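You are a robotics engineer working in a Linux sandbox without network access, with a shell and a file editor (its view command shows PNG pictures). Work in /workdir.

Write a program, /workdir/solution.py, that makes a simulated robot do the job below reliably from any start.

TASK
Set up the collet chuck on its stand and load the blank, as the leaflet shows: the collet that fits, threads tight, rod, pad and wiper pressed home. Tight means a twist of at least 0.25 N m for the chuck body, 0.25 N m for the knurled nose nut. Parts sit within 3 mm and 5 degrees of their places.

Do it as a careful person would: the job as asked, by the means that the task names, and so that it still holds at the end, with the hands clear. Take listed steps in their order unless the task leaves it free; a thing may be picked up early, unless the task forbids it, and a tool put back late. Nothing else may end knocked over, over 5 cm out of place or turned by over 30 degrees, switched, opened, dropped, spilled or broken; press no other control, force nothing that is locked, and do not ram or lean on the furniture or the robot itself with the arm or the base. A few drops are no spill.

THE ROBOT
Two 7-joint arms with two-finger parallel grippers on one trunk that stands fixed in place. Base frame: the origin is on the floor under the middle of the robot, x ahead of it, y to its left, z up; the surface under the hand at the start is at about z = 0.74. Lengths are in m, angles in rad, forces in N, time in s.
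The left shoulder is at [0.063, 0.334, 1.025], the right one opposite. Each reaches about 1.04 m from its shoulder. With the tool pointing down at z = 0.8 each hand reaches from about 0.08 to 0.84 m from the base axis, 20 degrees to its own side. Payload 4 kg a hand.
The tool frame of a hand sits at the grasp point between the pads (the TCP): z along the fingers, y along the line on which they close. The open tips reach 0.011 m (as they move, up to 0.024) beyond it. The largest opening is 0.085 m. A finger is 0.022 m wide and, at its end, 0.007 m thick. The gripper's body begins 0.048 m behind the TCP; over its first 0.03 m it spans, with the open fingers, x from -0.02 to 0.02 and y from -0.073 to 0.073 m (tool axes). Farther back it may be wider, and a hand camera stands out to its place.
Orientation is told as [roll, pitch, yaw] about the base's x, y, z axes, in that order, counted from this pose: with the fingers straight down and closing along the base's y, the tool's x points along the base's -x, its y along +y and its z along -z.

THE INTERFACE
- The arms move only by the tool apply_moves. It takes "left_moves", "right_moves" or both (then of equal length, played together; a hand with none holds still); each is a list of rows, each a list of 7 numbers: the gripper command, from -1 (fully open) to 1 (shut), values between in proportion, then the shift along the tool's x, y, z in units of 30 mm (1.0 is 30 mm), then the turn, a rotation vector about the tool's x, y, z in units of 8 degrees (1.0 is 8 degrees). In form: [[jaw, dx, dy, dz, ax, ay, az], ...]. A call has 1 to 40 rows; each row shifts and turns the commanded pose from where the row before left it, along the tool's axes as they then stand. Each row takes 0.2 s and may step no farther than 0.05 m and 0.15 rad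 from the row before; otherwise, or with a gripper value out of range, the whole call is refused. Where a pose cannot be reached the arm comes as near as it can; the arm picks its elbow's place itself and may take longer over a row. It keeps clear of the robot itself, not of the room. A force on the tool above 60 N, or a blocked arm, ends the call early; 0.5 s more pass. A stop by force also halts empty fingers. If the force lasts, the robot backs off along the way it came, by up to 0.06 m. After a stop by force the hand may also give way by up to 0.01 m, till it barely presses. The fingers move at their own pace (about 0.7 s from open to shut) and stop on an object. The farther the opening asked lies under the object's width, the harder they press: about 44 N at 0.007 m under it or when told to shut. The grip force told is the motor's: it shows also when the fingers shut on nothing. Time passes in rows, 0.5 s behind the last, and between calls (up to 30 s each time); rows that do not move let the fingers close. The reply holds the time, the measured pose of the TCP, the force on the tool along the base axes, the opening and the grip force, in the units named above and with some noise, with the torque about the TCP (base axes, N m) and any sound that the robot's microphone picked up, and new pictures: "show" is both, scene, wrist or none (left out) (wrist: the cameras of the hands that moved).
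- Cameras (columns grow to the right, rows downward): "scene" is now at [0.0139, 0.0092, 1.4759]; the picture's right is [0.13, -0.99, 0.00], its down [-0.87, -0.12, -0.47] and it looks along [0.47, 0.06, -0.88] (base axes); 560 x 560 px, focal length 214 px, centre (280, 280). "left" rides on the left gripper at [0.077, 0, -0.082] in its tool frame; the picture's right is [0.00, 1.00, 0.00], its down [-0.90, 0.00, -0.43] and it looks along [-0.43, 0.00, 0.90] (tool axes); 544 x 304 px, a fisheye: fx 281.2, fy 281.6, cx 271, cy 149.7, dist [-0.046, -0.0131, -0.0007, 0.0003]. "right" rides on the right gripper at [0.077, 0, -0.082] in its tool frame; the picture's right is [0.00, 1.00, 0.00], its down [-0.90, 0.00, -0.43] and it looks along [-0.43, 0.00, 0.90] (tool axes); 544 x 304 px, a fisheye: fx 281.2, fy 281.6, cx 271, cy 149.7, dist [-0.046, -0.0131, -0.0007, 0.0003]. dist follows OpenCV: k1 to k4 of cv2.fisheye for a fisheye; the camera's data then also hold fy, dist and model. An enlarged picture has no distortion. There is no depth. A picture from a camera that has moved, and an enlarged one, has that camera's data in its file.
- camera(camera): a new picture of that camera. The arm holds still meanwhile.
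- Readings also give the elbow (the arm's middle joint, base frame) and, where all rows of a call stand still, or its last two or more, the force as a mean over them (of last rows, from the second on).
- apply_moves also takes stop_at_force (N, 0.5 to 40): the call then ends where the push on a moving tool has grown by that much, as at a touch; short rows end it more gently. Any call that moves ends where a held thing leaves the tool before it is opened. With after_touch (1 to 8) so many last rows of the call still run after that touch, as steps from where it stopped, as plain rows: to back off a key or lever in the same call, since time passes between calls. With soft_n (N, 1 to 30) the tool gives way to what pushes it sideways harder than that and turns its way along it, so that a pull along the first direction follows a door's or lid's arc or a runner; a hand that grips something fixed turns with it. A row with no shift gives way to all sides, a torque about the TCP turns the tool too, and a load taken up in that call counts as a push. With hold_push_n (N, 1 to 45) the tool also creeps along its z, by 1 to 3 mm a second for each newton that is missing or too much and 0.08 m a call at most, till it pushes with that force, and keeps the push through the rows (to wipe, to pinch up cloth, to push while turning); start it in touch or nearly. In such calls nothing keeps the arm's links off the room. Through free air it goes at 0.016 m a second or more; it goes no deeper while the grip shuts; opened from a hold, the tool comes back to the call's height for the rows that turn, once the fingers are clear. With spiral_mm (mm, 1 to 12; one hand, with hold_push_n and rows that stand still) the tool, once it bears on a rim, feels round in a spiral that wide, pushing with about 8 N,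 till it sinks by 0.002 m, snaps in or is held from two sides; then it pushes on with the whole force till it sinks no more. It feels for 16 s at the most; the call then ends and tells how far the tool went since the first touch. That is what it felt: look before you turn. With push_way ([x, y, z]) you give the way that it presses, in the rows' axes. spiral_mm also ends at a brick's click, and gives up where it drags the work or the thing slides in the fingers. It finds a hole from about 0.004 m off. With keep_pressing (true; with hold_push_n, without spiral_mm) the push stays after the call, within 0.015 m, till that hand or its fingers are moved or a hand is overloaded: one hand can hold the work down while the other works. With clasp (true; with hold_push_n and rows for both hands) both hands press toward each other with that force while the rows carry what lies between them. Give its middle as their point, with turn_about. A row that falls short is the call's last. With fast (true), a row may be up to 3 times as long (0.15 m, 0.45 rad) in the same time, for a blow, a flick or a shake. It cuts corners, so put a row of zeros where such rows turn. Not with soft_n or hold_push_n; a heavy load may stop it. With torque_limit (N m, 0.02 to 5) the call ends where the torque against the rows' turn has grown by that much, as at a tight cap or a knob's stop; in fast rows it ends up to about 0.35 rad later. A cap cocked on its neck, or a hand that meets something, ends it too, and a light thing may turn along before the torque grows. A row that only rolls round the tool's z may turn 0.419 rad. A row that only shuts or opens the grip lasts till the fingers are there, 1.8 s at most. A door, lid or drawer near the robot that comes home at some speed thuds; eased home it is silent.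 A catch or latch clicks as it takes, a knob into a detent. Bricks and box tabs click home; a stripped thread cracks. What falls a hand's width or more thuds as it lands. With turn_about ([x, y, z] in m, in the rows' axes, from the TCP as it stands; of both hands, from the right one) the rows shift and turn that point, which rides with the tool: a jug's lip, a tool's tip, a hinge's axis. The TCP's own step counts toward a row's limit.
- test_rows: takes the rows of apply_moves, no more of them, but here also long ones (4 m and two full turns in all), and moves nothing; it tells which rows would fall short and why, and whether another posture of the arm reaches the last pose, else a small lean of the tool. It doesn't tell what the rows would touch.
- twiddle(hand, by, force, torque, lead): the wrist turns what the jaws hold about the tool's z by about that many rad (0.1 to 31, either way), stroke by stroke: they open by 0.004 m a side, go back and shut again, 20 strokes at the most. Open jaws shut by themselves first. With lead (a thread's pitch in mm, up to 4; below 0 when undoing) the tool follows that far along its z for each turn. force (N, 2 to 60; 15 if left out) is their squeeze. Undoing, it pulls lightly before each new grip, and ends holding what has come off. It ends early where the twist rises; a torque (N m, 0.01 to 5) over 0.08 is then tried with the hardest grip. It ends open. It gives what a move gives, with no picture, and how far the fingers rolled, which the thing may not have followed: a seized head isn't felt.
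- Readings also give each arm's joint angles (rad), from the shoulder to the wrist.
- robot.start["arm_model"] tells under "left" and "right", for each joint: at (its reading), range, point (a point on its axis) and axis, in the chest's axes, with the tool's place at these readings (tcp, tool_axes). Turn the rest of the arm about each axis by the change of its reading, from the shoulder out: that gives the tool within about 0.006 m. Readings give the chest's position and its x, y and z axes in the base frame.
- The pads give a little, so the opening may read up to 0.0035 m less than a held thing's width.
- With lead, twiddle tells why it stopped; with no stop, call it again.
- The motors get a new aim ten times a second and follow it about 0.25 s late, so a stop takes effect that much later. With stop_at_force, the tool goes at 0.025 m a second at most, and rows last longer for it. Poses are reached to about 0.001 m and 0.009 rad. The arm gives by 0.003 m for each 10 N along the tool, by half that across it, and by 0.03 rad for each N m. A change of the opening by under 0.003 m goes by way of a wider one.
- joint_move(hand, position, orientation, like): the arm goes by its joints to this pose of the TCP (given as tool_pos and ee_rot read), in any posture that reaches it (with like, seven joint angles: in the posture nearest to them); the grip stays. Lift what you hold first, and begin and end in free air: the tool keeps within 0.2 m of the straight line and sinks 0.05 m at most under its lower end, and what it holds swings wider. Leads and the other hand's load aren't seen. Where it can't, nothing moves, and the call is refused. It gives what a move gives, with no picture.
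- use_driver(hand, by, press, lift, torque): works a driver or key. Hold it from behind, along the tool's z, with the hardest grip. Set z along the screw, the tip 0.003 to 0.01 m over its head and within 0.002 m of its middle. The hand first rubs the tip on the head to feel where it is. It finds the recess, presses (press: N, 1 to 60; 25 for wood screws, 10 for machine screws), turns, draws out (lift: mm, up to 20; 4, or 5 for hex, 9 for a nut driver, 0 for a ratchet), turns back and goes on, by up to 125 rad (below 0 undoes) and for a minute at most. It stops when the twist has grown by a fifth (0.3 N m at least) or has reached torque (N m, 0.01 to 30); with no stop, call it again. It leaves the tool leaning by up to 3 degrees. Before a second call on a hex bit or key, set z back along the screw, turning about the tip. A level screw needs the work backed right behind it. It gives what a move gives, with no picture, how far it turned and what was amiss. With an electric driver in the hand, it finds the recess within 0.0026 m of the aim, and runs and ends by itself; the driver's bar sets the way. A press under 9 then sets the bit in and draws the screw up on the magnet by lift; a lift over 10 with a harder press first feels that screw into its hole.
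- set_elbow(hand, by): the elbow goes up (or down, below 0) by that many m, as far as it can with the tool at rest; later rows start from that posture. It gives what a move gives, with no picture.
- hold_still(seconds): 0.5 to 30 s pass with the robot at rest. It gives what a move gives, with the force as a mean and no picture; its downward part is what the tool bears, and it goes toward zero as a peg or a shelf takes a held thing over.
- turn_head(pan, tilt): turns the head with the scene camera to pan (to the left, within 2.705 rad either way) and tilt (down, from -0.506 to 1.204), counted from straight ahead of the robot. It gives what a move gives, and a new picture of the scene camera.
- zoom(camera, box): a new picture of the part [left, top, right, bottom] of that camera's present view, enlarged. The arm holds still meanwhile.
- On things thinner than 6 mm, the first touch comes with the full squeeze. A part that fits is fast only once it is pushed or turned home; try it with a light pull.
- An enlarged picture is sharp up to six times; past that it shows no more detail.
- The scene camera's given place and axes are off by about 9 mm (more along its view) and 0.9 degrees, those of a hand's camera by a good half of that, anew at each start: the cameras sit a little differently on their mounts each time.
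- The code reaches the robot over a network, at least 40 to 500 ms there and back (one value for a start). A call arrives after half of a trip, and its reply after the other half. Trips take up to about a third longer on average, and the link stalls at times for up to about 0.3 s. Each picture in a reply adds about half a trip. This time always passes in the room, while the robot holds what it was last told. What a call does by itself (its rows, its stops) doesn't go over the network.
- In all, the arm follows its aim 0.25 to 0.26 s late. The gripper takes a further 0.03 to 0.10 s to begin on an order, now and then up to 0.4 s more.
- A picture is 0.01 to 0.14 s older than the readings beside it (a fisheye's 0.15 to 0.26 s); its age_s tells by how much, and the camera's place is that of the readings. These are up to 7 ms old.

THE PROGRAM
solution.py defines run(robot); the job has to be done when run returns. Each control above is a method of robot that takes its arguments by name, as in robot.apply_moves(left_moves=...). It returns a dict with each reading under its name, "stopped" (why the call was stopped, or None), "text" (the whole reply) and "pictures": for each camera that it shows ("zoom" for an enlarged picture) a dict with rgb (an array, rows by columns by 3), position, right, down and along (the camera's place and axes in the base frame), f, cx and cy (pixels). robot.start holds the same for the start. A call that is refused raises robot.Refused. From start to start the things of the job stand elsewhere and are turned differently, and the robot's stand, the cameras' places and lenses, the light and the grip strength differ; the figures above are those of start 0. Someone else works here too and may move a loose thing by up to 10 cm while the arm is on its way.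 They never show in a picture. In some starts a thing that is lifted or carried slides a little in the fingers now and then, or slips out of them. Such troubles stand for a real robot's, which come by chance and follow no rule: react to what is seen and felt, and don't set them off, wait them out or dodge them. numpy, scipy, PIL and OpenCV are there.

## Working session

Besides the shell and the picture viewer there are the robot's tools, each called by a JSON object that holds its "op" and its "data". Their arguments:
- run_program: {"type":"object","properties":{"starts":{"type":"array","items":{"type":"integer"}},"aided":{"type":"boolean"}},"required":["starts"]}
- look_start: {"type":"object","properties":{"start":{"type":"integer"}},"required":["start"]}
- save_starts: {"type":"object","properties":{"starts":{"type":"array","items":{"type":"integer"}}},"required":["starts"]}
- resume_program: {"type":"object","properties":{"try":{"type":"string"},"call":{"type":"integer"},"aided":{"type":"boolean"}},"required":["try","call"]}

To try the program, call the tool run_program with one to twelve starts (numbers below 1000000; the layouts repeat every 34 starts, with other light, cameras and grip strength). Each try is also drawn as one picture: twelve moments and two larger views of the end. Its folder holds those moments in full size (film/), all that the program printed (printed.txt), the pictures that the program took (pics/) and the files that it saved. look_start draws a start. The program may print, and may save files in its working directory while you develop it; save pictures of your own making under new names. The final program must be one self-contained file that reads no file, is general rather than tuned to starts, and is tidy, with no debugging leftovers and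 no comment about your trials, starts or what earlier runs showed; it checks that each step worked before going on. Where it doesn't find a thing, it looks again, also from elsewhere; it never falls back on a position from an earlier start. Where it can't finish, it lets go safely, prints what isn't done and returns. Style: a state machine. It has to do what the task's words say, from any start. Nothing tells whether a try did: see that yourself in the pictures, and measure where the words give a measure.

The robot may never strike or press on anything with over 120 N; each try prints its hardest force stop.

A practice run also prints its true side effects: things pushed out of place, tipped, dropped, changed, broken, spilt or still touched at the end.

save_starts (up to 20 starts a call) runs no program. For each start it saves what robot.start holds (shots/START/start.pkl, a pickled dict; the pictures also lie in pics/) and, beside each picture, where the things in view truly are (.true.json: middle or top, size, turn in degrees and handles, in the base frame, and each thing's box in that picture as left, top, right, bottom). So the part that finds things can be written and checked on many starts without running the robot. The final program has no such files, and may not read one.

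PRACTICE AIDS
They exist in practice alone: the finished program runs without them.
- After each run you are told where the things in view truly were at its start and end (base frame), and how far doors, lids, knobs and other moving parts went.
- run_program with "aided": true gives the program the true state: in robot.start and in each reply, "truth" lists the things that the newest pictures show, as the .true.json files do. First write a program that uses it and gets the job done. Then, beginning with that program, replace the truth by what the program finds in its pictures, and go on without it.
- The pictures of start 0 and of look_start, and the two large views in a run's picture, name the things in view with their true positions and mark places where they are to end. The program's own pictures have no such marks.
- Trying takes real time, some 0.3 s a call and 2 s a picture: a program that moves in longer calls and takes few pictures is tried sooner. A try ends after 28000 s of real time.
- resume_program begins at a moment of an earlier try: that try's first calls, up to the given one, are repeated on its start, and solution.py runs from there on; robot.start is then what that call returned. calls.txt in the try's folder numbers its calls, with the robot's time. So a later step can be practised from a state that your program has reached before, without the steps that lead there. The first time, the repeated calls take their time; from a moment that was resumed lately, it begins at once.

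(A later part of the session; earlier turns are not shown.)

```bash
cd /workdir && cat src/60_job.py
```

```text
# ---------------------------------------------------------------- the job

@dataclass(frozen=True)
class Step:
    """One picture of the leaflet."""
    solid: Solid
    seat: float  # the height of the part's foot over the bench when it is home
    width: float  # the diameter by which it is gripped
    tips: float  # how far short of its foot the finger tips end
    inverted_tips: float = 2 * MM  # and how far short of its top, when it is upside down
    pressed: bool = False
    pitch: float = 0.0  # of its thread

    THREAD_TURNS = 3

    @property
    def landing(self):
        """The height at which the part comes to bear when it is lowered."""
        return self.seat + self.THREAD_TURNS * self.pitch

    @property
    def opening(self):
        return self.width + 16 * MM

    def grips(self, pose):
        """The tool poses that hold the part across its diameter."""
        if abs(pose.axis[2]) > 0.8:
            frame, yaws = rot(swing(UP, pose.axis * np.sign(pose.axis[2]))), np.radians(np.arange(0, 360, 10))
        else:
            frame, yaws = np.eye(3), np.arctan2(pose.axis[1], pose.axis[0]) + np.array([0, np.pi])
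        for yaw, lean in product(yaws, np.arange(-10, 11) * 0.1):
            axes = frame @ tool_axes(yaw, lean)
            yield self.grip_position(pose, axes), axes

    def grip_position(self, pose, axes):
        """Where a tool with these axes has the part's axis cross the leading corner of its pads, above the bench."""
        across, _, along = axes.T
        if along @ pose.axis < 0.3:
            end, onward = pose.along(self.tips), -pose.axis
        else:
            end, onward = pose.along(self.solid.height - self.inverted_tips), pose.axis
        sine, cosine = across @ onward, along @ onward
        tip = end - 7 * MM * sine / max(cosine, abs(sine)) * across + 5 * MM * abs(sine) * along
        tip -= ((tip - end) @ onward + Arm.FINGER_HALF_WIDTH * abs(sine)) * onward
        sunk = max(0, BENCH + 1.5 * MM + Arm.FINGER_HALF_WIDTH * abs(across[2]) - tip[2])
        return tip + sunk * UP + min(sunk, 3 * MM) * at_height(onward, 0) - tip_reach(self.width) * along

    def laying(self, held):
        """The most upright way to lay down the part so held: its tilt, the tool's lean and the TCP's place."""
        slant = np.arctan2(held.axis[0], -held.axis[2])
        for tilt in self.solid.rests:
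            lean = slant - np.copysign(tilt, slant)
            axes = tool_axes(0, lean)
            position = (BENCH + self.solid.rest_height(tilt)) * UP - axes @ self.solid.middle(held)
            if abs(lean) < 1.1 and headroom(Arm.hull(self.width)[2:], position, axes) > 8 * MM:
                return tilt, lean, position
        return None


STEPS = (
    Step(ROD, 48 * MM, 12 * MM, 24.5 * MM, pressed=True),
    Step(PAD, 82 * MM, 21 * MM, 2.5 * MM, pressed=True),
    Step(SPACER, 40 * MM, 56 * MM, 2 * MM),
    Step(BODY, 50 * MM, 54 * MM, 22 * MM, 22 * MM, pitch=3.5 * MM),
    Step(RED_COLLET, 88 * MM, 43 * MM, 26 * MM, 4 * MM),
    Step(BLANK, 96 * MM, 25 * MM, 40 * MM),
    Step(THRUST_RING, 124 * MM, 43 * MM, 2 * MM),
    Step(NUT, 103.5 * MM, 58 * MM, 8 * MM, 6 * MM, pitch=1.5 * MM),
    Step(WIPER, 133.5 * MM, 42 * MM, 7 * MM, pressed=True),
)


@dataclass(order=True)
class Grasp:
    cost: float
    arm: Arm = field(compare=False)
    part: Pose = field(compare=False)
    axes: np.ndarray = field(compare=False)


class State(Enum):
    SURVEY = auto()
    CALIBRATE = auto()
    NEXT_STEP = auto()
    LOCATE = auto()
    SEARCH = auto()
    PICK = auto()
    INSPECT = auto()
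    SET_DOWN = auto()
    ALIGN = auto()
    INSERT = auto()
    PRESS = auto()
    SCREW = auto()
    VERIFY = auto()
    RECOVER = auto()
    WITHDRAW = auto()
    DONE = auto()


class Job:
    """The state machine. Each state is the method of the same name, and returns the next state."""

    MOST_TROUBLES = 8  # for one step
    RISE = 50 * MM  # this far above a grip, the finger tips are clear of the part
    TIGHT = 0.5  # N m, twice what is asked

    def __init__(self, robot):
        self.link = Link(robot)
        self.arms = [Arm(self.link, side) for side in ("left", "right")]
        self.bench = Bench()
        self.scene_error = np.zeros(6)
        self.step = None
        self.held = None  # the pose of the part in the tool's frame
        self.fastened = False
        self.troubles = 0

    def run(self):
        state = State.SURVEY
        while state is not State.DONE:
            try:
                state = getattr(self, state.name.lower())()
            except Trouble as trouble:
                print(f"{state.name}: {trouble}")
                self.troubles += 1
                if state is State.WITHDRAW:
                    break
                state = State.RECOVER if self.troubles <= self.MOST_TROUBLES else State.WITHDRAW
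        missing = [step.solid.name for step in STEPS if step.solid not in self.bench.seats]
        print(f"Not done: {', '.join(missing)}." if missing else "The chuck is set up and the blank is loaded.")

    # States

    def survey(self):
        """Finds the stand, the loose things and the wall with the head camera."""
        for arm in self.arms:
            arm.park()
        views = self.scene_views(pan=0.15 * (-1) ** self.troubles * min(self.troubles, 2))
        stand = max((match for view in views for match in view.search(STAND)), default=None)
        if not stand or stand.score < SEEN:
            raise Trouble("the stand is not in sight")
        self.bench.stand = stand.pose
        self.bench.observe(views)
        self.bench.find_wall(views)
        self.scene_axes = views[0].axes
        return State.CALIBRATE

    def calibrate(self):
        """Shows the stand to each hand camera from several sides, which tells how the camera is mounted."""
        middle = self.bench.stand.along(40 * MM)
        for arm in sorted(self.arms, key=lambda arm: -length(middle - arm.shoulder)):
            self.use(arm)
            views, poses = [], []
            mirrored = arm.spin > np.pi
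            for spin, distance, lean in ((0.8, 0.18, 0), (1.2, 0.11, 0.3), (2.4, 0.1, 0), (3.9, 0.1, 0)):
                self.travel(*arm.view_pose(middle, distance, 2 * np.pi - spin if mirrored else spin, lean))
                view = arm.picture(middle, 0.085)
                match = max(view.search(STAND), default=None)
                if match:
                    match = view.fit(STAND, view.settle(STAND, match.pose).pose, 6 * MM * np.eye(3), 0.01 * LEVEL)
                if not match or match.score < SEEN:
                    raise Trouble(f"the {arm.side} camera does not show the stand")
                views.append(view)
                poses.append(match.pose)
                middle = at_height(match.pose.foot, middle[2])
            arm.mount_error, arm.stand = calibrate(views, poses)
        shift = self.arm.stand.foot - self.bench.stand.foot
        self.scene_error[:3] += shift @ self.scene_axes
        self.bench.shift(shift)
        return State.NEXT_STEP

    def next_step(self):
        self.step = next((step for step in STEPS if step.solid not in self.bench.seats), None)
        self.troubles, self.fastened, self.upset, self.link.sounds = 0, False, False, ""
        self.last_seen = self.bench.stand.foot
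        return State.LOCATE if self.step else State.WITHDRAW

    def locate(self):
        """Looks at the part and its neighbours from above."""
        solid = self.step.solid
        if solid not in self.bench.loose:
            return State.SEARCH
        grasp = self.plan_grasp()
        self.use(grasp.arm)
        place = solid.middle(grasp.part)
        if not self.find_in(self.look_at(place, self.arm.spin_at(place, grasp.axes))):
            raise Trouble(f"the {solid.name} is not where it was")
        return State.PICK

    def search(self):
        """Looks for the part with the head camera, and then with a hand camera all over the bench."""
        solid = self.step.solid
        self.rest()
        sightings = self.bench.sightings(self.scene_views(), solid)
        places = [solid.middle(match.pose) for match in sightings[:4] if match.score > SEEN / 2]
        places += sorted(self.bench.stand.foot + lattice((LEVEL[0], 0.18, 0.18), (LEVEL[1], 0.44, 0.22)) - [0.03, 0, 0],
                         key=lambda place: length(place - self.last_seen))
        visited = []
        for place in places:
            if all(length(place - other) > 0.06 for other in visited):
                visited.append(place)
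                self.use(min(self.arms, key=lambda arm: length(place - arm.shoulder) - 0.1 * (arm is self.arm)))
                if self.find_in(self.look_at(place, (1.2, 3.1, 5.0)[self.troubles % 3], 0.2)):
                    return State.LOCATE
        raise Trouble(f"the {solid.name} is not to be found")

    def pick(self):
        """Grasps the part, looking again from just above it and before the fingers shut."""
        step, grasp = self.step, self.plan_grasp()
        self.use(grasp.arm)
        arm, pose, axes = self.arm, grasp.part, grasp.axes
        arm.opening = step.opening
        self.travel(step.grip_position(pose, axes) + self.RISE * UP, axes)
        for rise, go in ((10 * MM, arm.move), (0, arm.steer)):
            seen = self.look_again(pose)
            pose, axes = seen, rot(swing(pose.axis, seen.axis)) @ axes
            go(step.grip_position(pose, axes) + rise * UP, axes)
        arm.grip(0)
        if not self.gripping():
            raise Trouble(f"the fingers did not close on the {step.solid.name}")
        self.held = pose.into(arm.position, arm.axes)
        del self.bench.loose[step.solid]
        return State.INSPECT

    def inspect(self):
        """Lifts the part and sees whether this hand can put it on as it holds it."""
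        self.lift_clear()
        self.look_at_held()
        return State.ALIGN if self.assembles(self.arm) and self.held_straight() else State.SET_DOWN

    def set_down(self):
        """Puts the part on a free spot, as upright as may be, where a hand can take it anew."""
        position, axes = self.plan_spot()
        self.travel(position + 14 * MM * UP, axes)
        self.arm.lower(24 * MM, 5)
        self.bench.loose[self.step.solid] = self.held.out_of(position, axes)
        self.let_go()
        return State.LOCATE

    def align(self):
        """Carries the part over the stack and centres it there by sight."""
        arm, top = self.arm, self.bench.top
        upright = arm.upright_at(arm.stand.foot, np.clip(arm.spin, 1.0, 5.3))
        self.travel(*self.tool_for(Pose.upright(arm.stand.foot, top + 16 * MM), upright))
        self.look_at_held()
        if not self.held_straight():
            raise Trouble(f"the {self.step.solid.name} has slid in the fingers")
        self.aim = self.look_at_stand().foot
        arm.steer(*self.tool_for(Pose.upright(self.aim, top + 3 * MM), upright))
        return State.INSERT

    def insert(self):
        """Lowers the part along the stand's axis till it bears, feeling round where it catches on an edge."""
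        arm, step = self.arm, self.step
        catches = 0
        while True:
            foot = self.held_pose().foot
            free = length(arm.read("contact_force")[:2]) < 3
            touched = arm.lower(8 * MM, 10, aside=at_height(self.aim - foot, 0) * free)
            left = self.held_pose().foot[2] - BENCH - step.landing
            if not self.gripping() or left < -6 * MM:
                raise Trouble(f"the {step.solid.name} has slid in the fingers")
            if touched and left < (3 * MM if step.pressed else 2 * MM):
                break
            catches += touched
            if catches > 6:
                raise Trouble(f"the {step.solid.name} does not go down")
            if touched and catches % 3 == 2:
                arm.play([arm.row()] * 3, hold_push_n=10, spiral_mm=3)
        if step.pitch:
            return State.SCREW
        if step.pressed and "snap" not in self.link.sounds:
            arm.lower(16 * MM, 22)
        self.let_go()
        return State.VERIFY

    def press(self):
        """Presses on the part's top face with the finger tips."""
        arm, step = self.arm, self.step
        arm.opening = 2 * BLANK.radius + 5 * MM if BLANK in self.bench.seats else 0
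        face = BENCH + step.seat + step.solid.height + tip_reach(arm.opening)
        upright = arm.upright_at(arm.stand.foot, np.clip(arm.spin, 1.0, 5.3))
        self.travel(at_height(arm.stand.foot, face + 35 * MM), upright)
        arm.move(at_height(arm.stand.foot, face + 25 * MM), upright)
        self.fastened = arm.lower(45 * MM, 35) and abs(arm.position[2] - face) < 3 * MM
        arm.move(arm.position + 30 * MM * UP)
        return State.VERIFY

    def screw(self):
        """Turns the part down its thread till two strokes in a row end at the tightening torque."""
        self.held, self.arm.opening = None, self.step.opening
        stops = 0
        for _ in range(Step.THREAD_TURNS + 4):
            reply = self.link.call("twiddle", hand=self.arm.side, by=2 * np.pi, force=30, torque=self.TIGHT,
                                   lead=self.step.pitch / MM)
            stops = stops + 1 if "torque asked" in (reply["stopped"] or "") else 0
            if stops == 2:
                self.fastened = True
                break
        self.let_go()
        return State.VERIFY

    def verify(self):
        """Sees whether the part is home."""
        step = self.step
        match = self.look_at_stack()
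        if match.score < SEEN:
            raise Trouble(f"the {step.solid.name} is not on the stand")
        if abs(match.pose.foot[2] - BENCH - step.seat) > 2.5 * MM:
            self.troubles += self.MOST_TROUBLES
            raise Trouble(f"the {step.solid.name} is not home")
        if step.pressed and not self.fastened and "snap" not in self.link.sounds:
            self.troubles += 1
            return State.PRESS if self.troubles < 4 else State.WITHDRAW
        self.bench.seats[step.solid] = step.seat
        return State.NEXT_STEP

    def recover(self):
        """Takes up the step again from how things now are."""
        if not self.step:
            return State.SURVEY
        if self.held and self.gripping():
            return State.INSPECT
        self.upset = True
        self.let_go()
        return State.LOCATE

    def withdraw(self):
        """Sets down what is held, and takes the hand away."""
        if self.held and self.gripping():
            self.lift_clear()
            self.set_down()
        if self.bench.stand:
            self.rest()
        return State.DONE

    # Looking

    def scene_views(self, pan=0.0):
        """Enlarged views from the head that cover the bench within the arms' reach."""
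        whole = View(self.link.call("turn_head", pan=pan, tilt=0.9)["pictures"]["scene"])
        points = [np.array([x, y, BENCH]) for x in (0.48, 0.8) for y in (-0.48, -0.16, 0.16, 0.48)]
        return [self.link.zoom("scene", whole.project(point), 0.2 * whole.focal / ((point - whole.eye) @ whole.axes[:, 2]),
                               self.scene_error) for point in points]

    def look_at(self, place, spin, nearest=0.16):
        """A wide view of a place on the bench, from as near as there is room."""
        self.arm.opening = Arm.MAX_OPENING
        obstacles, hull = self.bench.obstacles(), self.hull()
        for distance in np.arange(nearest, 0.34, 0.02):
            pose = self.arm.view_pose(at_height(place, BENCH), distance, spin)
            if clearance(hull, *pose, obstacles) > 25 * MM:
                break
        self.travel(*pose)
        return self.arm.picture(place, 0.2)

    def find_in(self, view):
        """Notes what the view shows, and tells whether the wanted part is among it."""
        solid, bench = self.step.solid, self.bench
        if solid in bench.observe([view]) and not self.upset:
            return True
        bench.loose.pop(solid, None)
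        matches = [view.fit_resting(solid, match.pose) for match in bench.sightings([view], solid)[:5]]
        best = max(matches, key=lambda match: view.evidence(solid, match), default=None)
        if best and best.score > SEEN:
            bench.loose[solid] = best.pose
        return solid in bench.loose

    def look_again(self, pose):
        """The loose part's pose, from a close view of where it was last seen."""
        solid = self.step.solid
        view = self.arm.picture(solid.middle(pose), solid.radius + 30 * MM)
        match = view.fit_resting(solid, view.best_match(solid, [pose], level_grid(6 * MM, 0.4 * MM)).pose)
        if match.score < SEEN:
            raise Trouble(f"the {solid.name} is not where it was")
        self.bench.loose[solid], self.last_seen = match.pose, match.pose.foot
        return match.pose

    def look_at_held(self):
        """Measures how the part sits between the fingers."""
        arm, solid = self.arm, self.step.solid
        across, closing, along = arm.axes.T
        last = self.held_pose()
        view = arm.picture(solid.middle(last), solid.radius + 30 * MM)
        pinch = last.along(self.step.tips + 5 * MM)
        last = last.shifted(closing * ((arm.position - pinch) @ closing))
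        shifts = lattice((across, 8 * MM, 0.6 * MM), (along, 12 * MM, 0.8 * MM))
        freedoms = np.array([2 * across, closing, 2 * along]) * MM
        match = view.fit(solid, view.best_match(solid, [last], shifts).pose, freedoms)
        swung = view.best_match(solid, [last.turned(closing * angle, pinch) for angle in np.arange(-8, 9) * 0.07], shifts)
        swung = view.fit(solid, swung.pose, freedoms, np.array([0.05 * closing]))
        if swung.score > match.score + 0.02:
            match = swung
        if match.score < SEEN:
            raise Trouble(f"the {solid.name} does not show between the fingers")
        self.held = match.pose.into(arm.position, arm.axes)

    def look_at_stand(self):
        """The stand's pose, seen past the part in the hand."""
        arm = self.arm
        view = arm.picture(arm.stand.along(30 * MM), 0.08)
        others = self.bench.stack(arm.stand)[1:] + [(self.step.solid, self.held_pose())]
        match = view.fit(STAND, arm.stand, np.eye(3) * MM, others=others)
        return match.pose if match.score > SEEN else arm.stand

    def look_at_stack(self):
        """The best match of the part on the stand's axis."""
        arm, step = self.arm, self.step
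        home = Pose.upright(arm.stand.foot, step.seat)
        top = max(self.bench.top, step.seat + step.solid.height)
        arm.opening = Arm.MAX_OPENING
        self.travel(*arm.view_pose(arm.stand.along(top), 45 * MM, np.clip(arm.spin, 1.0, 5.3)))
        view = arm.picture(home.along(step.solid.height / 2), step.solid.radius + 30 * MM)
        others = self.bench.stack(arm.stand)
        shifts = lattice((UP, 14 * MM, 0.7 * MM), *((way, 1.5 * MM, 0.5 * MM) for way in LEVEL)) + 10 * MM * UP
        match = view.best_match(step.solid, [home], shifts, others)
        return view.fit(step.solid, match.pose, np.diag([0.5, 0.5, 2]) * MM, others=others)

    # Planning

    def gripping(self):
        return self.arm.opening == 0 and abs(self.arm.read("width") - self.step.width + MM) < 3.5 * MM

    def held_straight(self):
        return self.held.axis[2] < -np.cos(0.06) and abs(self.held.foot[0]) < 3 * MM

    def held_pose(self):
        return self.held.out_of(self.arm.position, self.arm.axes)

    def assembles(self, arm):
        """Whether the arm reaches over the stack with the part upright."""
        height = BENCH + self.bench.top + 16 * MM + self.step.tips + tip_reach(self.step.width)
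        return arm.reaches(at_height(arm.stand.foot, height), TOOL_DOWN)

    def tool_for(self, goal, axes):
        """The tool pose, with axes near these, that brings the held part to the goal."""
        axes = rot(swing(axes @ self.held.axis, goal.axis)) @ axes
        return goal.foot - axes @ self.held.foot, axes

    def hull(self):
        """The boxes around the working hand, as its fingers are and as they are told, and around its load."""
        boxes = [*self.arm.hull(self.arm.read("width")), *self.arm.hull(self.arm.opening)]
        if self.held:
            shell = self.held.place(self.step.solid.shell)
            boxes.append(np.transpose([shell.min(axis=0), shell.max(axis=0)]))
        return np.array(boxes)

    def plan_grasp(self):
        """The grasp with room for the hand that leaves the fewest further moves."""
        step, solid = self.step, self.step.solid
        poses = [self.bench.loose[solid]]
        if solid.reversible and poses[0].tilt > 1:
            poses.append(Pose(poses[0].along(solid.height), -poses[0].axis))
        obstacles = self.bench.obstacles(without=solid)
        obstacles = obstacles[np.linalg.norm(obstacles - poses[0].foot, axis=1) < 0.35]
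        hull, grasps = Arm.hull(step.opening), []
        for pose, arm in product(poses, self.arms):
            for position, axes in step.grips(pose):
                spin, above = arm.spin_at(position, axes), position + self.RISE * UP
                if not (Arm.SPIN_RANGE[0] < spin < Arm.SPIN_RANGE[1] and arm.reaches(above, axes)):
                    continue
                laying = step.laying(pose.into(position, axes))
                if not laying or headroom(hull[2:], position, axes) < 8 * MM:
                    continue
                tilt, slant, _ = laying
                room = min(clearance(hull, place, axes, obstacles) for place in (position, above))
                direct = tilt == 0 and abs(slant) < 0.05 and self.assembles(arm)
                cost = (3 * (not direct) + 6 * tilt + 3 * max(abs(slant), length(split_axes(axes)[1]))
                        + 0.5 * (arm is not self.arm) + 0.1 * abs(spin - arm.spin) + 0.05 * abs(spin - np.pi)
                        + 2 * arm.stretch(position, axes) + max(8 * MM - room, 0) / MM - 20 * room)
                if room > 0:
                    grasps.append(Grasp(cost, arm, pose, axes))
        if not grasps:
            del self.bench.loose[solid]
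            raise Trouble(f"no hand gets at the {solid.name}")
        return min(grasps)

    def plan_spot(self):
        """The tool pose that puts the held part on a free spot, within easy reach of the hand that takes it next."""
        arm, obstacles, hull = self.arm, self.bench.obstacles(), self.hull()
        taker = arm if self.assembles(arm) else min(self.arms, key=lambda each: length(each.stand.foot - each.shoulder))
        laying = self.step.laying(self.held)
        if not laying:
            raise Trouble(f"the {self.step.solid.name} cannot be laid down as it is held")
        tilt, lean, offset = laying
        options = []
        for spot in lattice((LEVEL[0], 0.18, 0.03), (LEVEL[1], 0.45, 0.03)) + [0.54, 0, 0]:
            room = np.linalg.norm((obstacles - spot)[:, :2], axis=1).min()
            if room < 0.06 or not taker.reaches(at_height(spot, BENCH + 0.25), TOOL_DOWN):
                continue
            for spin in np.linspace(0.8, 5.5, 13):
                yaw = arm.bearing(spot) - spin
                position, axes = spot + rot(UP * yaw) @ offset, tool_axes(yaw, lean)
                if arm.reaches(position + 0.1 * UP, axes):
                    cost = (length(position - arm.position) + length(position - arm.stand.foot)
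                            + 20 * max(0.11 - room, 0) + 0.1 * abs(spin - arm.spin)
                            + tilt * (abs(np.cos(spin)) + 3 * abs(length((spot - arm.shoulder)[:2]) - 0.5)))
                    options.append((cost, position, axes))
        for _, position, axes in sorted(options, key=lambda option: option[0]):
            if clearance(hull, position, axes, obstacles) > 25 * MM:
                return position, axes
        raise Trouble("there is no free spot within reach")

    # Moving

    def use(self, arm):
        """Makes this the working arm; the other one rests."""
        if arm is not self.arm:
            self.rest()
            self.arm = arm

    def rest(self):
        if length(self.arm.position - self.arm.rest) > 0.02:
            self.travel(self.arm.rest, self.arm.upright_at(self.arm.rest, np.clip(self.arm.spin, 1.0, 5.3)))

    def travel(self, position, axes):
        """Takes the hand to the pose: up as far as need be to clear everything, across, and down."""
        arm, obstacles, hull = self.arm, self.bench.obstacles(), self.hull()
        start, end, step = (arm.position, arm.axes), (position, axes), 25 * MM if self.held else 40 * MM
        for height in np.arange(min(start[0][2], position[2]), BENCH + 0.4, 0.015):
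            over = [(arm.within_reach(at_height(p, max(p[2], height)), a), a) for p, a in (start, end)]
            if all(clearance(hull, *pose, obstacles) > 22 * MM and headroom(hull, *pose) > 15 * MM
                   for pose in arm.line(*over, arm.spin, 15 * MM)):
                break
        arm.follow(arm.line(start, over[0], arm.spin, step) + arm.line(*over, arm.spin, step)
                   + arm.line(over[1], end, arm.spin, 20 * MM))

    def lift_clear(self):
        """Lifts the held part off the bench or the stack."""
        pose = self.held_pose()
        on_stack = length((pose.foot - self.arm.stand.foot)[:2]) < 20 * MM
        rise = BENCH + self.bench.top * on_stack + 20 * MM - pose.place(self.step.solid.shell)[:, 2].min()
        if rise > 5 * MM:
            self.arm.move(self.arm.position + rise * UP, step=10 * MM)

    def let_go(self):
        """Opens the fingers and lifts them clear of the part."""
        arm, step = self.arm, self.step
        self.held = None
        arm.grip(max(step.opening, arm.read("width")))
        arm.move(arm.within_reach(arm.position + self.RISE * UP, arm.axes))


def run(robot):
    Job(robot).run()
```

```bash
cd /workdir; ls runs; ls runs/011_start4; cat runs/011_start4/log.txt; cat runs/011_start4/printed.txt; free -m; nproc
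```

```text
001_start0
003_start0
004_start0
005_start0
006_start0
007_start0
008_start1
008_start10
008_start11
008_start12
008_start2
008_start3
008_start4
008_start5
008_start6
008_start7
008_start8
008_start9
009_start3
009_start6
010_start3
011_start1
011_start10
011_start11
011_start12
011_start2
011_start3
011_start4
011_start5
011_start6
011_start7
011_start8
011_start9
calls.txt
film
film.png
log.txt
pics
printed.txt
solution.py
== SURVEY  (call 0) cpu 1
  #1 4.8 l joint0 p [329.6 579.9 300. ] spin 5.3 lean 0.002 F [-0.2  0.1 -0.3] w 85.0 J [-0.8  0.2 -0.   1.7  0.   1.3  2.2]
  #2 8.7 r joint0 p [ 329.7 -580.   300.4] spin 1.0 lean 0.004 F [-0.2  0.2 -0.7] w 85.3 J [-0.7  0.2  0.1  1.7 -0.   1.3  2.2]
               total        used        free      shared  buff/cache   available
Mem:            3984         274        3773          13         120        3709
Swap:              0           0           0
2
```

```bash
cd /workdir && for s in 1 2 3 5 6 7 8 9 10 11 12; do echo "--- $s"; grep -n -E "TROUBLE|MOVED" runs/011_start$s/log.txt | cut -c1-190 | head -14; done
```

```text
--- 1
87:!! TROUBLE the brass stop pad has slid in the fingers | T [595. 160.  89.] tilt 0 yaw 120.0
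185:      MOVED chuck body [0.595, 0.16, 0.832] [0.595, 0.16, 0.828] 0
187:      MOVED chuck body [0.595, 0.16, 0.828] [0.595, 0.16, 0.825] 0
189:      MOVED chuck body [0.595, 0.16, 0.825] [0.595, 0.16, 0.821] 0
276:!! TROUBLE the sleeve blank has slid in the fingers | T [596. 161. 131.] tilt 0 yaw 16.0
282:!! TROUBLE the sleeve blank does not show between the fingers | T [595. 161. 158.] tilt 1 yaw 16.0
287:!! TROUBLE the sleeve blank does not show between the fingers | T [595. 161. 158.] tilt 1 yaw 16.0
292:!! TROUBLE the sleeve blank does not show between the fingers | T [595. 161. 158.] tilt 1 yaw 16.0
297:!! TROUBLE the sleeve blank does not show between the fingers | T [595. 161. 158.] tilt 1 yaw 16.0
302:!! TROUBLE the sleeve blank does not show between the fingers | T [595. 161. 158.] tilt 1 yaw 16.0
307:!! TROUBLE the sleeve blank does not show between the fingers | T [595. 161. 158.] tilt 1 yaw 16.0
312:!! TROUBLE the sleeve blank does not show between the fingers | T [595. 161. 158.] tilt 1 yaw 16.0
317:!! TROUBLE the sleeve blank does not show between the fingers | T [595. 161. 158.] tilt 1 yaw 16.0
--- 2
72:!! TROUBLE the left hand did not arrive: stopped in row 16 (left hand): the held thing left the tool; the commanded pose is now the measured one | T [ 207.  119. -528.] tilt 102 yaw -155.
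74:      MOVED brass stop pad [0.207, 0.119, 0.212] [0.198, 0.114, 0.056] 90
87:!! TROUBLE no hand gets at the brass stop pad | T [ 198.  114. -684.] tilt 90 yaw 6.0
100:!! TROUBLE no hand gets at the brass stop pad | T [ 198.  114. -684.] tilt 90 yaw 6.0
114:!! TROUBLE no hand gets at the brass stop pad | T [ 198.  114. -684.] tilt 90 yaw 6.0
128:!! TROUBLE no hand gets at the brass stop pad | T [ 198.  114. -684.] tilt 90 yaw 6.0
141:!! TROUBLE no hand gets at the brass stop pad | T [ 198.  114. -684.] tilt 90 yaw 6.0
155:!! TROUBLE no hand gets at the brass stop pad | T [ 198.  114. -684.] tilt 90 yaw 6.0
169:!! TROUBLE no hand gets at the brass stop pad | T [ 198.  114. -684.] tilt 90 yaw 6.0
182:!! TROUBLE no hand gets at the brass stop pad | T [ 198.  114. -684.] tilt 90 yaw 6.0
--- 3
45:!! TROUBLE the stop rod does not show between the fingers | T [595.  10. 101.] tilt 1 yaw -80.0
127:      MOVED brass stop pad [0.662, 0.301, 0.747] [0.66, 0.299, 0.747] 0
135:!! TROUBLE the left hand did not arrive: stopped in row 18 (left hand): the held thing left the tool; the commanded pose is now the measured one | T [584.  99.  11.] tilt 29 yaw -98.0
149:!! TROUBLE no hand gets at the brass stop pad | T [584.  99.  11.] tilt 29 yaw -98.0
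163:!! TROUBLE no hand gets at the brass stop pad | T [584.  99.  11.] tilt 29 yaw -98.0
177:!! TROUBLE no hand gets at the brass stop pad | T [584.  99.  11.] tilt 29 yaw -98.0
191:!! TROUBLE no hand gets at the brass stop pad | T [584.  99.  11.] tilt 29 yaw -98.0
204:!! TROUBLE no hand gets at the brass stop pad | T [584.  99.  11.] tilt 29 yaw -98.0
218:!! TROUBLE no hand gets at the brass stop pad | T [584.  99.  11.] tilt 29 yaw -98.0
232:!! TROUBLE no hand gets at the brass stop pad | T [584.  99.  11.] tilt 29 yaw -98.0
245:!! TROUBLE no hand gets at the brass stop pad | T [584.  99.  11.] tilt 29 yaw -98.0
--- 5
179:      MOVED chuck body [0.595, -0.09, 0.832] [0.595, -0.09, 0.828] 0
181:      MOVED chuck body [0.595, -0.09, 0.828] [0.595, -0.09, 0.825] 0
183:      MOVED chuck body [0.595, -0.09, 0.825] [0.595, -0.09, 0.821] 0
196:      MOVED red band collet [0.478, -0.074, 0.761] [0.456, -0.169, 0.761] 0
199:!! TROUBLE the red band collet is not where it was | T [ 456. -169.   21.] tilt 0 yaw -142.0
--- 6
92:      MOVED brass stop pad [0.536, 0.13, 0.747] [0.482, 0.157, 0.747] 0
95:!! TROUBLE the brass stop pad is not where it was | T [482. 157.   7.] tilt 0 yaw 68.0
217:      MOVED chuck body [0.645, -0.042, 0.832] [0.645, -0.04, 0.829] 0
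219:      MOVED chuck body [0.645, -0.04, 0.829] [0.645, -0.04, 0.825] 0
221:      MOVED chuck body [0.645, -0.04, 0.825] [0.645, -0.04, 0.822] 0
464:!! TROUBLE the red band collet has slid in the fingers | T [645. -39. 146.] tilt 0 yaw -116.0
492:!! TROUBLE the left hand did not arrive: stopped in row 13 (left hand): the held thing left the tool; the commanded pose is now the measured one | T [501.  16.  21.] tilt 0 yaw -117.0
524:!! TROUBLE the red band collet does not show between the fingers | T [500.  18.  40.] tilt 0 yaw -117.0
529:!! TROUBLE the red band collet does not show between the fingers | T [500.  18.  40.] tilt 0 yaw -117.0
534:!! TROUBLE the red band collet does not show between the fingers | T [500.  18.  40.] tilt 0 yaw -117.0
539:!! TROUBLE the red band collet does not show between the fingers | T [500.  18.  40.] tilt 0 yaw -117.0
544:!! TROUBLE the red band collet does not show between the fingers | T [500.  18.  40.] tilt 0 yaw -117.0
549:!! TROUBLE the red band collet does not show between the fingers | T [500.  18.  40.] tilt 0 yaw -117.0
554:!! TROUBLE the red band collet does not show between the fingers | T [500.  18.  40.] tilt 0 yaw -117.0
--- 7
42:!! TROUBLE the left hand did not arrive: stopped in row 18 (left hand): the held thing left the tool; the commanded pose is now the measured one | T [504. -74.  10.] tilt 103 yaw 112.0
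55:!! TROUBLE no hand gets at the stop rod | T [504. -74.  10.] tilt 103 yaw 112.0
81:!! TROUBLE the stop rod is not where it was | T [504. -74.  10.] tilt 103 yaw 112.0
95:!! TROUBLE no hand gets at the stop rod | T [504. -74.  10.] tilt 103 yaw 112.0
133:!! TROUBLE no hand gets at the stop rod | T [504. -74.  10.] tilt 103 yaw 112.0
153:!! TROUBLE the stop rod is not where it was | T [504. -74.  10.] tilt 103 yaw 112.0
212:!! TROUBLE the stop rod is not where it was | T [504. -74.  10.] tilt 103 yaw 112.0
226:!! TROUBLE no hand gets at the stop rod | T [504. -74.  10.] tilt 103 yaw 112.0
253:!! TROUBLE the stop rod is not where it was | T [504. -74.  10.] tilt 103 yaw 112.0
--- 8
61:      MOVED brass stop pad [0.609, 0.295, 0.747] [0.566, 0.227, 0.747] 0
64:!! TROUBLE the brass stop pad is not where it was | T [566. 227.   7.] tilt 0 yaw -40.0
99:!! TROUBLE the brass stop pad has slid in the fingers | T [645. -40.  89.] tilt 0 yaw -57.0
116:!! TROUBLE the brass stop pad has slid in the fingers | T [645. -40.  89.] tilt 0 yaw -55.0
236:      MOVED chuck body [0.645, -0.04, 0.832] [0.645, -0.04, 0.828] 0
238:      MOVED chuck body [0.645, -0.04, 0.828] [0.645, -0.04, 0.824] 0
240:      MOVED chuck body [0.645, -0.04, 0.824] [0.645, -0.04, 0.821] 0
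315:!! TROUBLE the sleeve blank has slid in the fingers | T [646. -40. 131.] tilt 0 yaw 96.0
--- 9
171:      MOVED chuck body [0.595, 0.01, 0.832] [0.595, 0.01, 0.828] 0
173:      MOVED chuck body [0.595, 0.01, 0.828] [0.595, 0.01, 0.825] 0
175:      MOVED chuck body [0.595, 0.01, 0.825] [0.595, 0.01, 0.821] 0
--- 10
95:!! TROUBLE the brass stop pad has slid in the fingers | T [595. -40.  89.] tilt 0 yaw 21.0
203:      MOVED chuck body [0.595, -0.04, 0.832] [0.595, -0.04, 0.828] 0
205:      MOVED chuck body [0.595, -0.04, 0.828] [0.595, -0.04, 0.824] 0
207:      MOVED chuck body [0.595, -0.04, 0.824] [0.595, -0.04, 0.821] 0
288:!! TROUBLE the sleeve blank has slid in the fingers | T [596. -40. 131.] tilt 0 yaw 145.0
--- 11
132:!! TROUBLE the left hand did not arrive: stopped in row 7 (left hand): the held thing left the tool; the commanded pose is now the measured one | T [480. 287.   5.] tilt 0 yaw 82.0
190:!! TROUBLE the blue spacer ring does not go down | T [595.  10.  45.] tilt 0 yaw 54.0
198:!! TROUBLE the left hand did not arrive: stopped in row 6 (left hand): the held thing left the tool; the commanded pose is now the measured one | T [594.   5.  60.] tilt 34 yaw 44.0
213:!! TROUBLE no hand gets at the blue spacer ring | T [594.   5.  60.] tilt 34 yaw 44.0
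263:!! TROUBLE the blue spacer ring is not where it was | T [594.   5.  60.] tilt 34 yaw 44.0
273:!! TROUBLE the blue spacer ring is not where it was | T [594.   5.  60.] tilt 34 yaw 44.0
295:!! TROUBLE the blue spacer ring is not where it was | T [594.   5.  60.] tilt 34 yaw 44.0
313:!! TROUBLE no hand gets at the blue spacer ring | T [594.   5.  60.] tilt 34 yaw 44.0
326:!! TROUBLE no hand gets at the blue spacer ring | T [594.   5.  60.] tilt 34 yaw 44.0
--- 12
188:      MOVED chuck body [0.595, 0.01, 0.832] [0.595, 0.01, 0.828] 0
190:      MOVED chuck body [0.595, 0.01, 0.828] [0.595, 0.01, 0.825] 0
192:      MOVED chuck body [0.595, 0.01, 0.825] [0.595, 0.01, 0.821] 0
243:!! TROUBLE the red band collet does not go down | T [595.  10. 108.] tilt 0 yaw -110.0
404:!! TROUBLE the right hand did not arrive: stopped in row 8 (right hand): the held thing left the tool; the commanded pose is now the measured one | T [441. -21.   7.] tilt 0 yaw 62.0
```

```bash
cd /workdir && for sl in 2:72 3:135 7:42 11:132 12:404 6:492; do s=${sl%:*}; l=${sl#*:}; echo "--- $s"; sed -n "$((l-9)),$((l))p" runs/011_start$s/log.txt | cut -c1-230; done
```

```text
--- 2
    @57 fit s stop pad 0.92 [649.7 503.4   7.5] tilt 0.0 tool [-0.7  0.8 36.3] | T [649. 503.   7.] tilt 0 yaw 33.0
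  #58 100.5 l apply2 p [649.8 503.2  27.5] spin 2.4 lean 0.000 F [ 0.6  0.1 -0.1] w 36.7
  #59 101.7 l apply1 p [649.7 503.1  27.4] spin 2.4 lean 0.000 F [ 0.7  0.8 -0.2] w 20.7
== INSPECT brass stop pad (call 59) cpu 23
  #60 102.9 l apply3 p [649.8 503.2  47.7] spin 2.4 lean 0.000 F [ 0.   0.  -0.1] w 20.7
    @61 fit s stop pad 0.89 [650.5 503.2  27.8] tilt 0.0 tool [ 0.3  0.6 26.9] | T [649. 502.  27.] tilt 0 yaw 33.0
    @61 fit s stop pad 0.89 [650.5 503.2  27.9] tilt 0.2 tool [ 0.4  0.6 26.8] | T [649. 502.  27.] tilt 0 yaw 33.0
== ALIGN brass stop pad (call 61) cpu 23
  #62 107.0 l apply25 p [672.3 308.8 152.4] spin 2.4 lean 0.003 F [-0.4 -3.1  0. ] w 0.2 stopped in row 16 (left hand): the held thing left the tool; the commanded pose is now the measured one J [ 0.2  0.8  0.3  1.1 -0.2  1.3 -0.6
!! TROUBLE the left hand did not arrive: stopped in row 16 (left hand): the held thing left the tool; the commanded pose is now the measured one | T [ 207.  119. -528.] tilt 102 yaw -155.0
--- 3
  #106 174.4 l apply2 p [659.8 299.6  28.1] spin 4.0 lean 0.007 F [ 0.  -1.8 -0.5] w 37.7
      MOVED brass stop pad [0.662, 0.301, 0.747] [0.66, 0.299, 0.747] 0
  #107 175.7 l apply1 p [660.  299.6  28.4] spin 4.0 lean 0.007 F [1.  0.9 0.4] w 20.5
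== INSPECT brass stop pad (call 107) cpu 30
  #108 176.9 l apply3 p [660.2 300.5  46.4] spin 4.0 lean 0.007 F [-0.3  0.6  0.5] w 20.5
    @109 fit s stop pad 0.83 [659.3 299.2  25.7] tilt 0.0 tool [ 0.6  1.4 27.7] | T [660. 300.  25.] tilt 0 yaw 97.0
    @109 fit s stop pad 0.71 [658.7 300.6  23.7] tilt 7.9 tool [-1.8  0.9 29.7] | T [660. 300.  25.] tilt 0 yaw 97.0
== ALIGN brass stop pad (call 109) cpu 31
  #110 181.7 l apply21 p [603.5  47.8 151.6] spin 4.0 lean 0.011 F [-1.3 -1.8 -0.1] w 0.0 heard: thud stopped in row 18 (left hand): the held thing left the tool; the commanded pose is now the measured one J [ 0.4  0.9 -0.2  1.   
!! TROUBLE the left hand did not arrive: stopped in row 18 (left hand): the held thing left the tool; the commanded pose is now the measured one | T [584.  99.  11.] tilt 29 yaw -98.0
--- 7
  #35 71.1 l apply3 p [719.2  17.8  49.4] spin 3.2 lean 0.105 F [0.1 0.1 0. ] w 28.2
  #36 72.1 l apply2 p [720.3  17.9  50. ] spin 3.2 lean 0.101 F [-0.1 -0.5 -0.1] w 28.2
  #37 73.5 l apply1 p [720.4  17.6  50.5] spin 3.2 lean 0.096 F [-0.3 -0.5  0. ] w 11.9
== INSPECT stop rod (call 37) cpu 17
  #38 74.7 l apply3 p [720.3  17.9  69.2] spin 3.2 lean 0.096 F [ 0.   0.2 -0.2] w 11.9
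    @39 fit stop rod 0.72 [721.9  17.8  41.1] tilt 0.0 tool [-3.4 -0.7 50. ] | T [722.  17.  41.] tilt 1 yaw 101.0
    @39 fit stop rod 0.71 [722.   17.8  41.4] tilt 0.2 tool [-3.3 -0.7 49.7] | T [722.  17.  41.] tilt 1 yaw 101.0
== SET_DOWN stop rod (call 39) cpu 18
  #40 79.8 l apply18 p [447.2 -88.   65.8] spin 3.2 lean 0.096 F [ 1.   0.3 -0.5] w 0.0 stopped in row 18 (left hand): the held thing left the tool; the commanded pose is now the measured one J [ 0.8  0.8  0.   1.5 -0.   0.8  0. ]
!! TROUBLE the left hand did not arrive: stopped in row 18 (left hand): the held thing left the tool; the commanded pose is now the measured one | T [504. -74.  10.] tilt 103 yaw 112.0
--- 11
  #105 183.3 l apply2 p [481.4 285.7  21.8] spin 3.0 lean 0.003 F [-0.1  0.3  0.1] w 72.4
  #106 184.4 l apply2 p [481.3 284.6  21.8] spin 3.0 lean 0.003 F [-0.7  0.5 -0.9] w 72.4
  #107 186.2 l apply1 p [481.7 284.2  21.8] spin 3.0 lean 0.005 F [ 0.2 -0.6  0.6] w 56.2
== INSPECT blue spacer ring (call 107) cpu 31
  #108 187.5 l apply3 p [482.  284.4  41.8] spin 3.0 lean 0.005 F [-0.2  0.1  0.5] w 56.2
    @109 fit pacer ring 0.86 [481.4 285.1  25.1] tilt 0.0 tool [-0.7 -0.8 21.7] | T [481. 284.  25.] tilt 0 yaw 79.0
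    @109 fit pacer ring 0.86 [481.4 285.1  25. ] tilt 0.1 tool [-0.7 -0.8 21.8] | T [481. 284.  25.] tilt 0 yaw 79.0
== ALIGN blue spacer ring (call 109) cpu 32
  #110 190.1 l apply21 p [483.4 283.  147.4] spin 3.0 lean 0.009 F [0.4 0.1 0.6] w 0.3 stopped in row 7 (left hand): the held thing left the tool; the commanded pose is now the measured one J [ 0.3  0.5  0.3  1.8 -0.2  0.9  0. ]
!! TROUBLE the left hand did not arrive: stopped in row 7 (left hand): the held thing left the tool; the commanded pose is now the measured one | T [480. 287.   5.] tilt 0 yaw 82.0
--- 12
  #317 710.6 r apply2 p [442.3 -20.3  30.2] spin 4.2 lean 0.007 F [-0.1 -0.1  0.8] w 58.3
  #318 711.6 r apply2 p [442.  -21.4  30.2] spin 4.2 lean 0.004 F [ 0.2  0.4 -0.3] w 58.3
  #319 713.3 r apply1 p [442.  -21.4  30.2] spin 4.2 lean 0.004 F [ 0.3  0.5 -0.4] w 41.6
== INSPECT orange wiper ring (call 319) cpu 58
  #320 714.5 r apply3 p [441.2 -21.2  49.2] spin 4.2 lean 0.004 F [-0.7  0.2  0.1] w 41.6
    @321 fit wiper ring 0.81 [440.7 -20.7  26.2] tilt 0.0 tool [-0.7 -0.2 30. ] | T [441. -21.  26.] tilt 0 yaw 60.0
    @321 fit wiper ring 0.81 [440.7 -20.7  26.1] tilt 0.1 tool [-0.7 -0.2 30.1] | T [441. -21.  26.] tilt 0 yaw 60.0
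== ALIGN orange wiper ring (call 321) cpu 58
  #322 717.1 r apply19 p [441.8 -21.1 194.2] spin 4.2 lean 0.011 F [-0.4  0.3  1. ] w 0.1 stopped in row 8 (right hand): the held thing left the tool; the commanded pose is now the measured one J [ 0.7  0.5  0.1  1.5 -0.   1.1 -1.
!! TROUBLE the right hand did not arrive: stopped in row 8 (right hand): the held thing left the tool; the commanded pose is now the measured one | T [441. -21.   7.] tilt 0 yaw 62.0
--- 6
  #387 716.2 l apply2 p [479.7  24.6  48.9] spin 3.9 lean 0.003 F [ 0.4  0.1 -0.5] w 59.1
  #388 717.3 l apply2 p [480.8  25.9  48.9] spin 3.9 lean 0.004 F [0.3 0.  0. ] w 59.1
  #389 719.0 l apply1 p [480.6  26.1  49. ] spin 3.9 lean 0.004 F [ 0.1 -0.6  0. ] w 42.9
== INSPECT red band collet (call 389) cpu 90
  #390 720.3 l apply3 p [481.5  26.2  68.7] spin 3.9 lean 0.002 F [ 0.8  0.3 -1.1] w 42.9
    @391 fit and collet 0.48 [480.6  27.8  38.4] tilt 0.1 tool [-1.6  0.6 50.8] | T [481.  26.  40.] tilt 0 yaw -118.0
    @391 fit and collet 0.5 [480.6  30.   36.3] tilt 3.8 tool [-5.2  0.2 52.9] | T [481.  26.  40.] tilt 0 yaw -118.0
== ALIGN red band collet (call 391) cpu 91
  #392 724.1 l apply17 p [583.4 -18.  186.8] spin 3.9 lean 0.004 F [ 0.9  0.  -1.3] w 0.0 heard: thud stopped in row 13 (left hand): the held thing left the tool; the commanded pose is now the measured one J [ 0.5  0.9 -0.3  0.9  
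!! TROUBLE the left hand did not arrive: stopped in row 13 (left hand): the held thing left the tool; the commanded pose is now the measured one | T [501.  16.  21.] tilt 0 yaw -117.0
```

```bash
cd /workdir && cat runs/011_start4/calls.txt; for sl in 1:87 1:276 8:99 10:288; do s=${sl%:*}; l=${sl#*:}; echo "--- $s"; sed -n "$((l-14)),$((l))p" runs/011_start$s/log.txt | cut -c1-200; done
```

```text
1 4.8 s joint_move
2 8.7 s joint_move
3 10.2 s turn_head
4 10.8 s zoom
5 11.3 s zoom
6 11.9 s zoom
7 12.5 s zoom
8 13.0 s zoom
9 13.6 s zoom
10 14.1 s zoom
11 14.7 s zoom
--- 1
== ALIGN brass stop pad (call 64) cpu 24
  #65 114.8 l apply17 p [596.8 158.9 134.6] spin 3.0 lean 0.010 F [-0.1  0.1 -0.4] w 20.9 J [-0.1  0.9 -0.8  1.3  0.7  1.2 -0.6]
    @66 fit s stop pad 0.85 [596.8 159.4 114.4] tilt 0.3 tool [-0.3 -0.4 27.2] | T [596. 159. 114.] tilt 0 yaw 121.0
    @66 fit s stop pad 0.86 [596.7 159.4 114.4] tilt 0.2 tool [-0.5 -0.4 27.2] | T [596. 159. 114.] tilt 0 yaw 121.0
    @67 fit stand 0.79 [595.6 160.6   0.3] tilt 0.0 tool [ -2.7  -0.8 134.3] 
  #68 116.8 l apply3 p [595.3 161.4 123. ] spin 3.0 lean 0.011 F [-1.2  0.8 -0.8] w 20.9
  #69 117.7 l apply2 p [597.1 160.7 122.3] spin 3.0 lean 0.010 F [ 0.4  0.1 -0.2] w 20.9
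  #70 118.7 l apply2 p [595.9 159.4 122.3] spin 3.0 lean 0.008 F [-0.1  0.4  0.9] w 20.9
  #71 119.7 l apply2 p [595.9 159.8 121.5] spin 3.0 lean 0.013 F [-0.1  0.3  0.8] w 20.9
== INSERT brass stop pad (call 71) cpu 24
  #72 120.9 l apply3 stop_at_f=10 p [596.  160.1 113.2] spin 3.0 lean 0.012 F [-0.5 -1.8 -1. ] w 20.9
  #73 122.1 l apply3 stop_at_f=10 p [595.8 159.7 109.9] spin 3.0 lean 0.011 F [ 0.3 -1.2  6.6] w 20.9 heard: snap
  #74 123.3 l apply3 stop_at_f=10 p [596.  159.7 105.1] spin 3.0 lean 0.012 F [-0.8 -2.9 11.4] w 20.9
  #75 124.5 l apply3 stop_at_f=10 p [596.1 159.9  96.4] spin 3.0 lean 0.012 F [ 0.1 -0.9 11.4] w 20.9
!! TROUBLE the brass stop pad has slid in the fingers | T [595. 160.  89.] tilt 0 yaw 120.0
--- 1
== ALIGN sleeve blank (call 210) cpu 43
  #211 509.2 l apply19 p [594.5 157.5 208.2] spin 4.7 lean 0.009 F [-0.4  0.7 -0.8] w 24.6 J [ 0.1  0.7 -0.5  1.2  0.3  1.3  1.4]
    @212 fit eeve blank 0.78 [595.1 158.1 179.4] tilt 0.3 tool [-1.3 -0.4 63.8] | T [595. 158. 179.] tilt 0 yaw 21.0
    @212 fit eeve blank 0.79 [595.1 158.2 179.4] tilt 0.5 tool [-1.5 -0.4 63.8] | T [595. 158. 179.] tilt 0 yaw 21.0
    @213 fit stand 0.76 [595.8 160.6  -0.1] tilt 0.0 tool [ -5.    0.4 208.3] 
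  #214 511.1 l apply3 p [595.7 160.1 195.6] spin 4.7 lean 0.010 F [-0.5  0.  -0.4] w 24.6
== INSERT sleeve blank (call 214) cpu 43
  #215 512.2 l apply3 stop_at_f=10 p [595.  160.3 187.6] spin 4.7 lean 0.012 F [-0.2  0.1  0.6] w 24.6
  #216 513.4 l apply3 stop_at_f=10 p [595.7 160.3 179.2] spin 4.7 lean 0.013 F [-0.7  0.7  0.1] w 24.6
  #217 514.6 l apply3 stop_at_f=10 p [595.7 159.1 171.4] spin 4.7 lean 0.011 F [-0.4  1.1 -0.5] w 24.6
  #218 515.8 l apply3 stop_at_f=10 p [595.9 160.6 162.6] spin 4.7 lean 0.013 F [-1.3 -1.1  0.2] w 24.6
  #219 517.0 l apply3 stop_at_f=10 p [595.8 160.2 161. ] spin 4.7 lean 0.010 F [-4.  -1.2  7.4] w 24.6 heard: snap
  #220 518.2 l apply3 stop_at_f=10 p [595.9 160.6 154.4] spin 4.7 lean 0.008 F [-4.8  1.7 11.1] w 24.2
  #221 519.8 l apply3 stop_at_f=10 p [595.5 160.9 152.8] spin 4.7 lean 0.005 F [-2.   0.   1.1] w 24.2 stopped in row 3 (left hand): the force on the tool changed by as much as was asked; the commande
!! TROUBLE the sleeve blank has slid in the fingers | T [596. 161. 131.] tilt 0 yaw 16.0
--- 8
    @69 fit s stop pad 0.87 [565.8 228.1  27. ] tilt 0.0 tool [-0.1 -0.6 26.6] | T [565. 227.  27.] tilt 0 yaw -39.0
    @69 fit s stop pad 0.88 [565.7 228.1  26.9] tilt 0.3 tool [-0.2 -0.6 26.7] | T [565. 227.  27.] tilt 0 yaw -39.0
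== ALIGN brass stop pad (call 69) cpu 30
  #70 132.1 l apply21 p [645.9 -39.  134.6] spin 3.3 lean 0.005 F [-0.5 -0.1 -1.3] w 20.6 J [ 0.5  1.1 -0.1  0.5  0.1  1.5  0.1]
    @71 fit s stop pad 0.88 [645.7 -38.3 115.1] tilt 0.2 tool [-0.6 -0.5 26.5] | T [645. -39. 115.] tilt 0 yaw -60.0
    @71 fit s stop pad 0.89 [645.6 -38.3 115. ] tilt 0.4 tool [-0.7 -0.5 26.6] | T [645. -39. 115.] tilt 0 yaw -60.0
    @72 fit stand 0.77 [644.9 -39.2  -0.1] tilt 0.0 tool [ -0.6   0.1 134.7] 
  #73 133.9 l apply3 p [644.5 -39.8 121.7] spin 3.3 lean 0.007 F [-0.7  0.1 -0.2] w 20.6
  #74 134.9 l apply2 p [645.4 -39.8 121.8] spin 3.3 lean 0.005 F [ 0.2  0.4 -0.3] w 20.6
== INSERT brass stop pad (call 74) cpu 30
  #75 136.1 l apply3 stop_at_f=10 p [644.9 -40.1 113.5] spin 3.3 lean 0.005 F [ 2.2 -0.7 -0.9] w 20.6
  #76 137.3 l apply3 stop_at_f=10 p [645.2 -40.1 109.6] spin 3.3 lean 0.006 F [ 2.5 -0.3  5.1] w 20.6 heard: snap
  #77 138.5 l apply3 stop_at_f=10 p [645.1 -40.  109.5] spin 3.3 lean 0.012 F [ 1.1  0.2 12.6] w 20.6
  #78 139.7 l apply3 stop_at_f=10 p [645.7 -40.4 100.8] spin 3.3 lean 0.012 F [-0.4  1.7 13.2] w 20.6
!! TROUBLE the brass stop pad has slid in the fingers | T [645. -40.  89.] tilt 0 yaw -57.0
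--- 10
  #221 481.5 r apply2 p [595.7 -39.1 196.5] spin 4.0 lean 0.005 F [-0.3 -0.9 -1.3] w 24.8
  #222 482.7 r apply2 p [595.9 -40.1 196.7] spin 4.0 lean 0.004 F [ 0.4 -0.3 -0.9] w 24.8
  #223 483.9 r apply2 p [594.8 -39.2 197.1] spin 4.0 lean 0.010 F [ 0.  -0.1 -0.5] w 24.8
  #224 485.1 r apply2 p [595.3 -39.5 195.9] spin 4.0 lean 0.004 F [-0.1  0.  -0.8] w 24.8
  #225 486.2 r apply2 p [595.1 -41.1 196.7] spin 4.0 lean 0.003 F [ 0.3 -0.9 -0.7] w 24.8
  #226 487.4 r apply2 p [595.2 -39.7 195.8] spin 4.0 lean 0.009 F [ 0.6  0.4 -0.9] w 24.8
== INSERT sleeve blank (call 226) cpu 42
  #227 488.8 r apply3 stop_at_f=10 p [595.5 -39.6 187.6] spin 4.0 lean 0.009 F [-0.4 -0.9 -0.4] w 24.8
  #228 490.2 r apply3 stop_at_f=10 p [594.5 -39.4 179.8] spin 4.0 lean 0.011 F [ 0.3 -1.6 -0.7] w 24.8
  #229 491.5 r apply3 stop_at_f=10 p [596.1 -38.9 172.3] spin 4.0 lean 0.009 F [ 0.5  0.1 -0.2] w 24.8
  #230 492.9 r apply3 stop_at_f=10 p [596.4 -39.2 163. ] spin 4.0 lean 0.009 F [-0.3 -0.6 -0.7] w 24.8
  #231 494.3 r apply3 stop_at_f=10 p [595.6 -40.2 161.1] spin 4.0 lean 0.005 F [-0.1 -1.1  8. ] w 24.8 heard: snap
  #232 495.7 r apply3 stop_at_f=10 p [595.7 -40.2 161.1] spin 4.0 lean 0.005 F [-2.4 -1.8 17. ] w 24.8
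  #233 497.1 r apply3 stop_at_f=10 p [596.7 -39.9 152.7] spin 4.0 lean 0.007 F [-3.1 -2.2 19.4] w 24.3
!! TROUBLE the sleeve blank has slid in the fingers | T [596. -40. 131.] tilt 0 yaw 145.0
```

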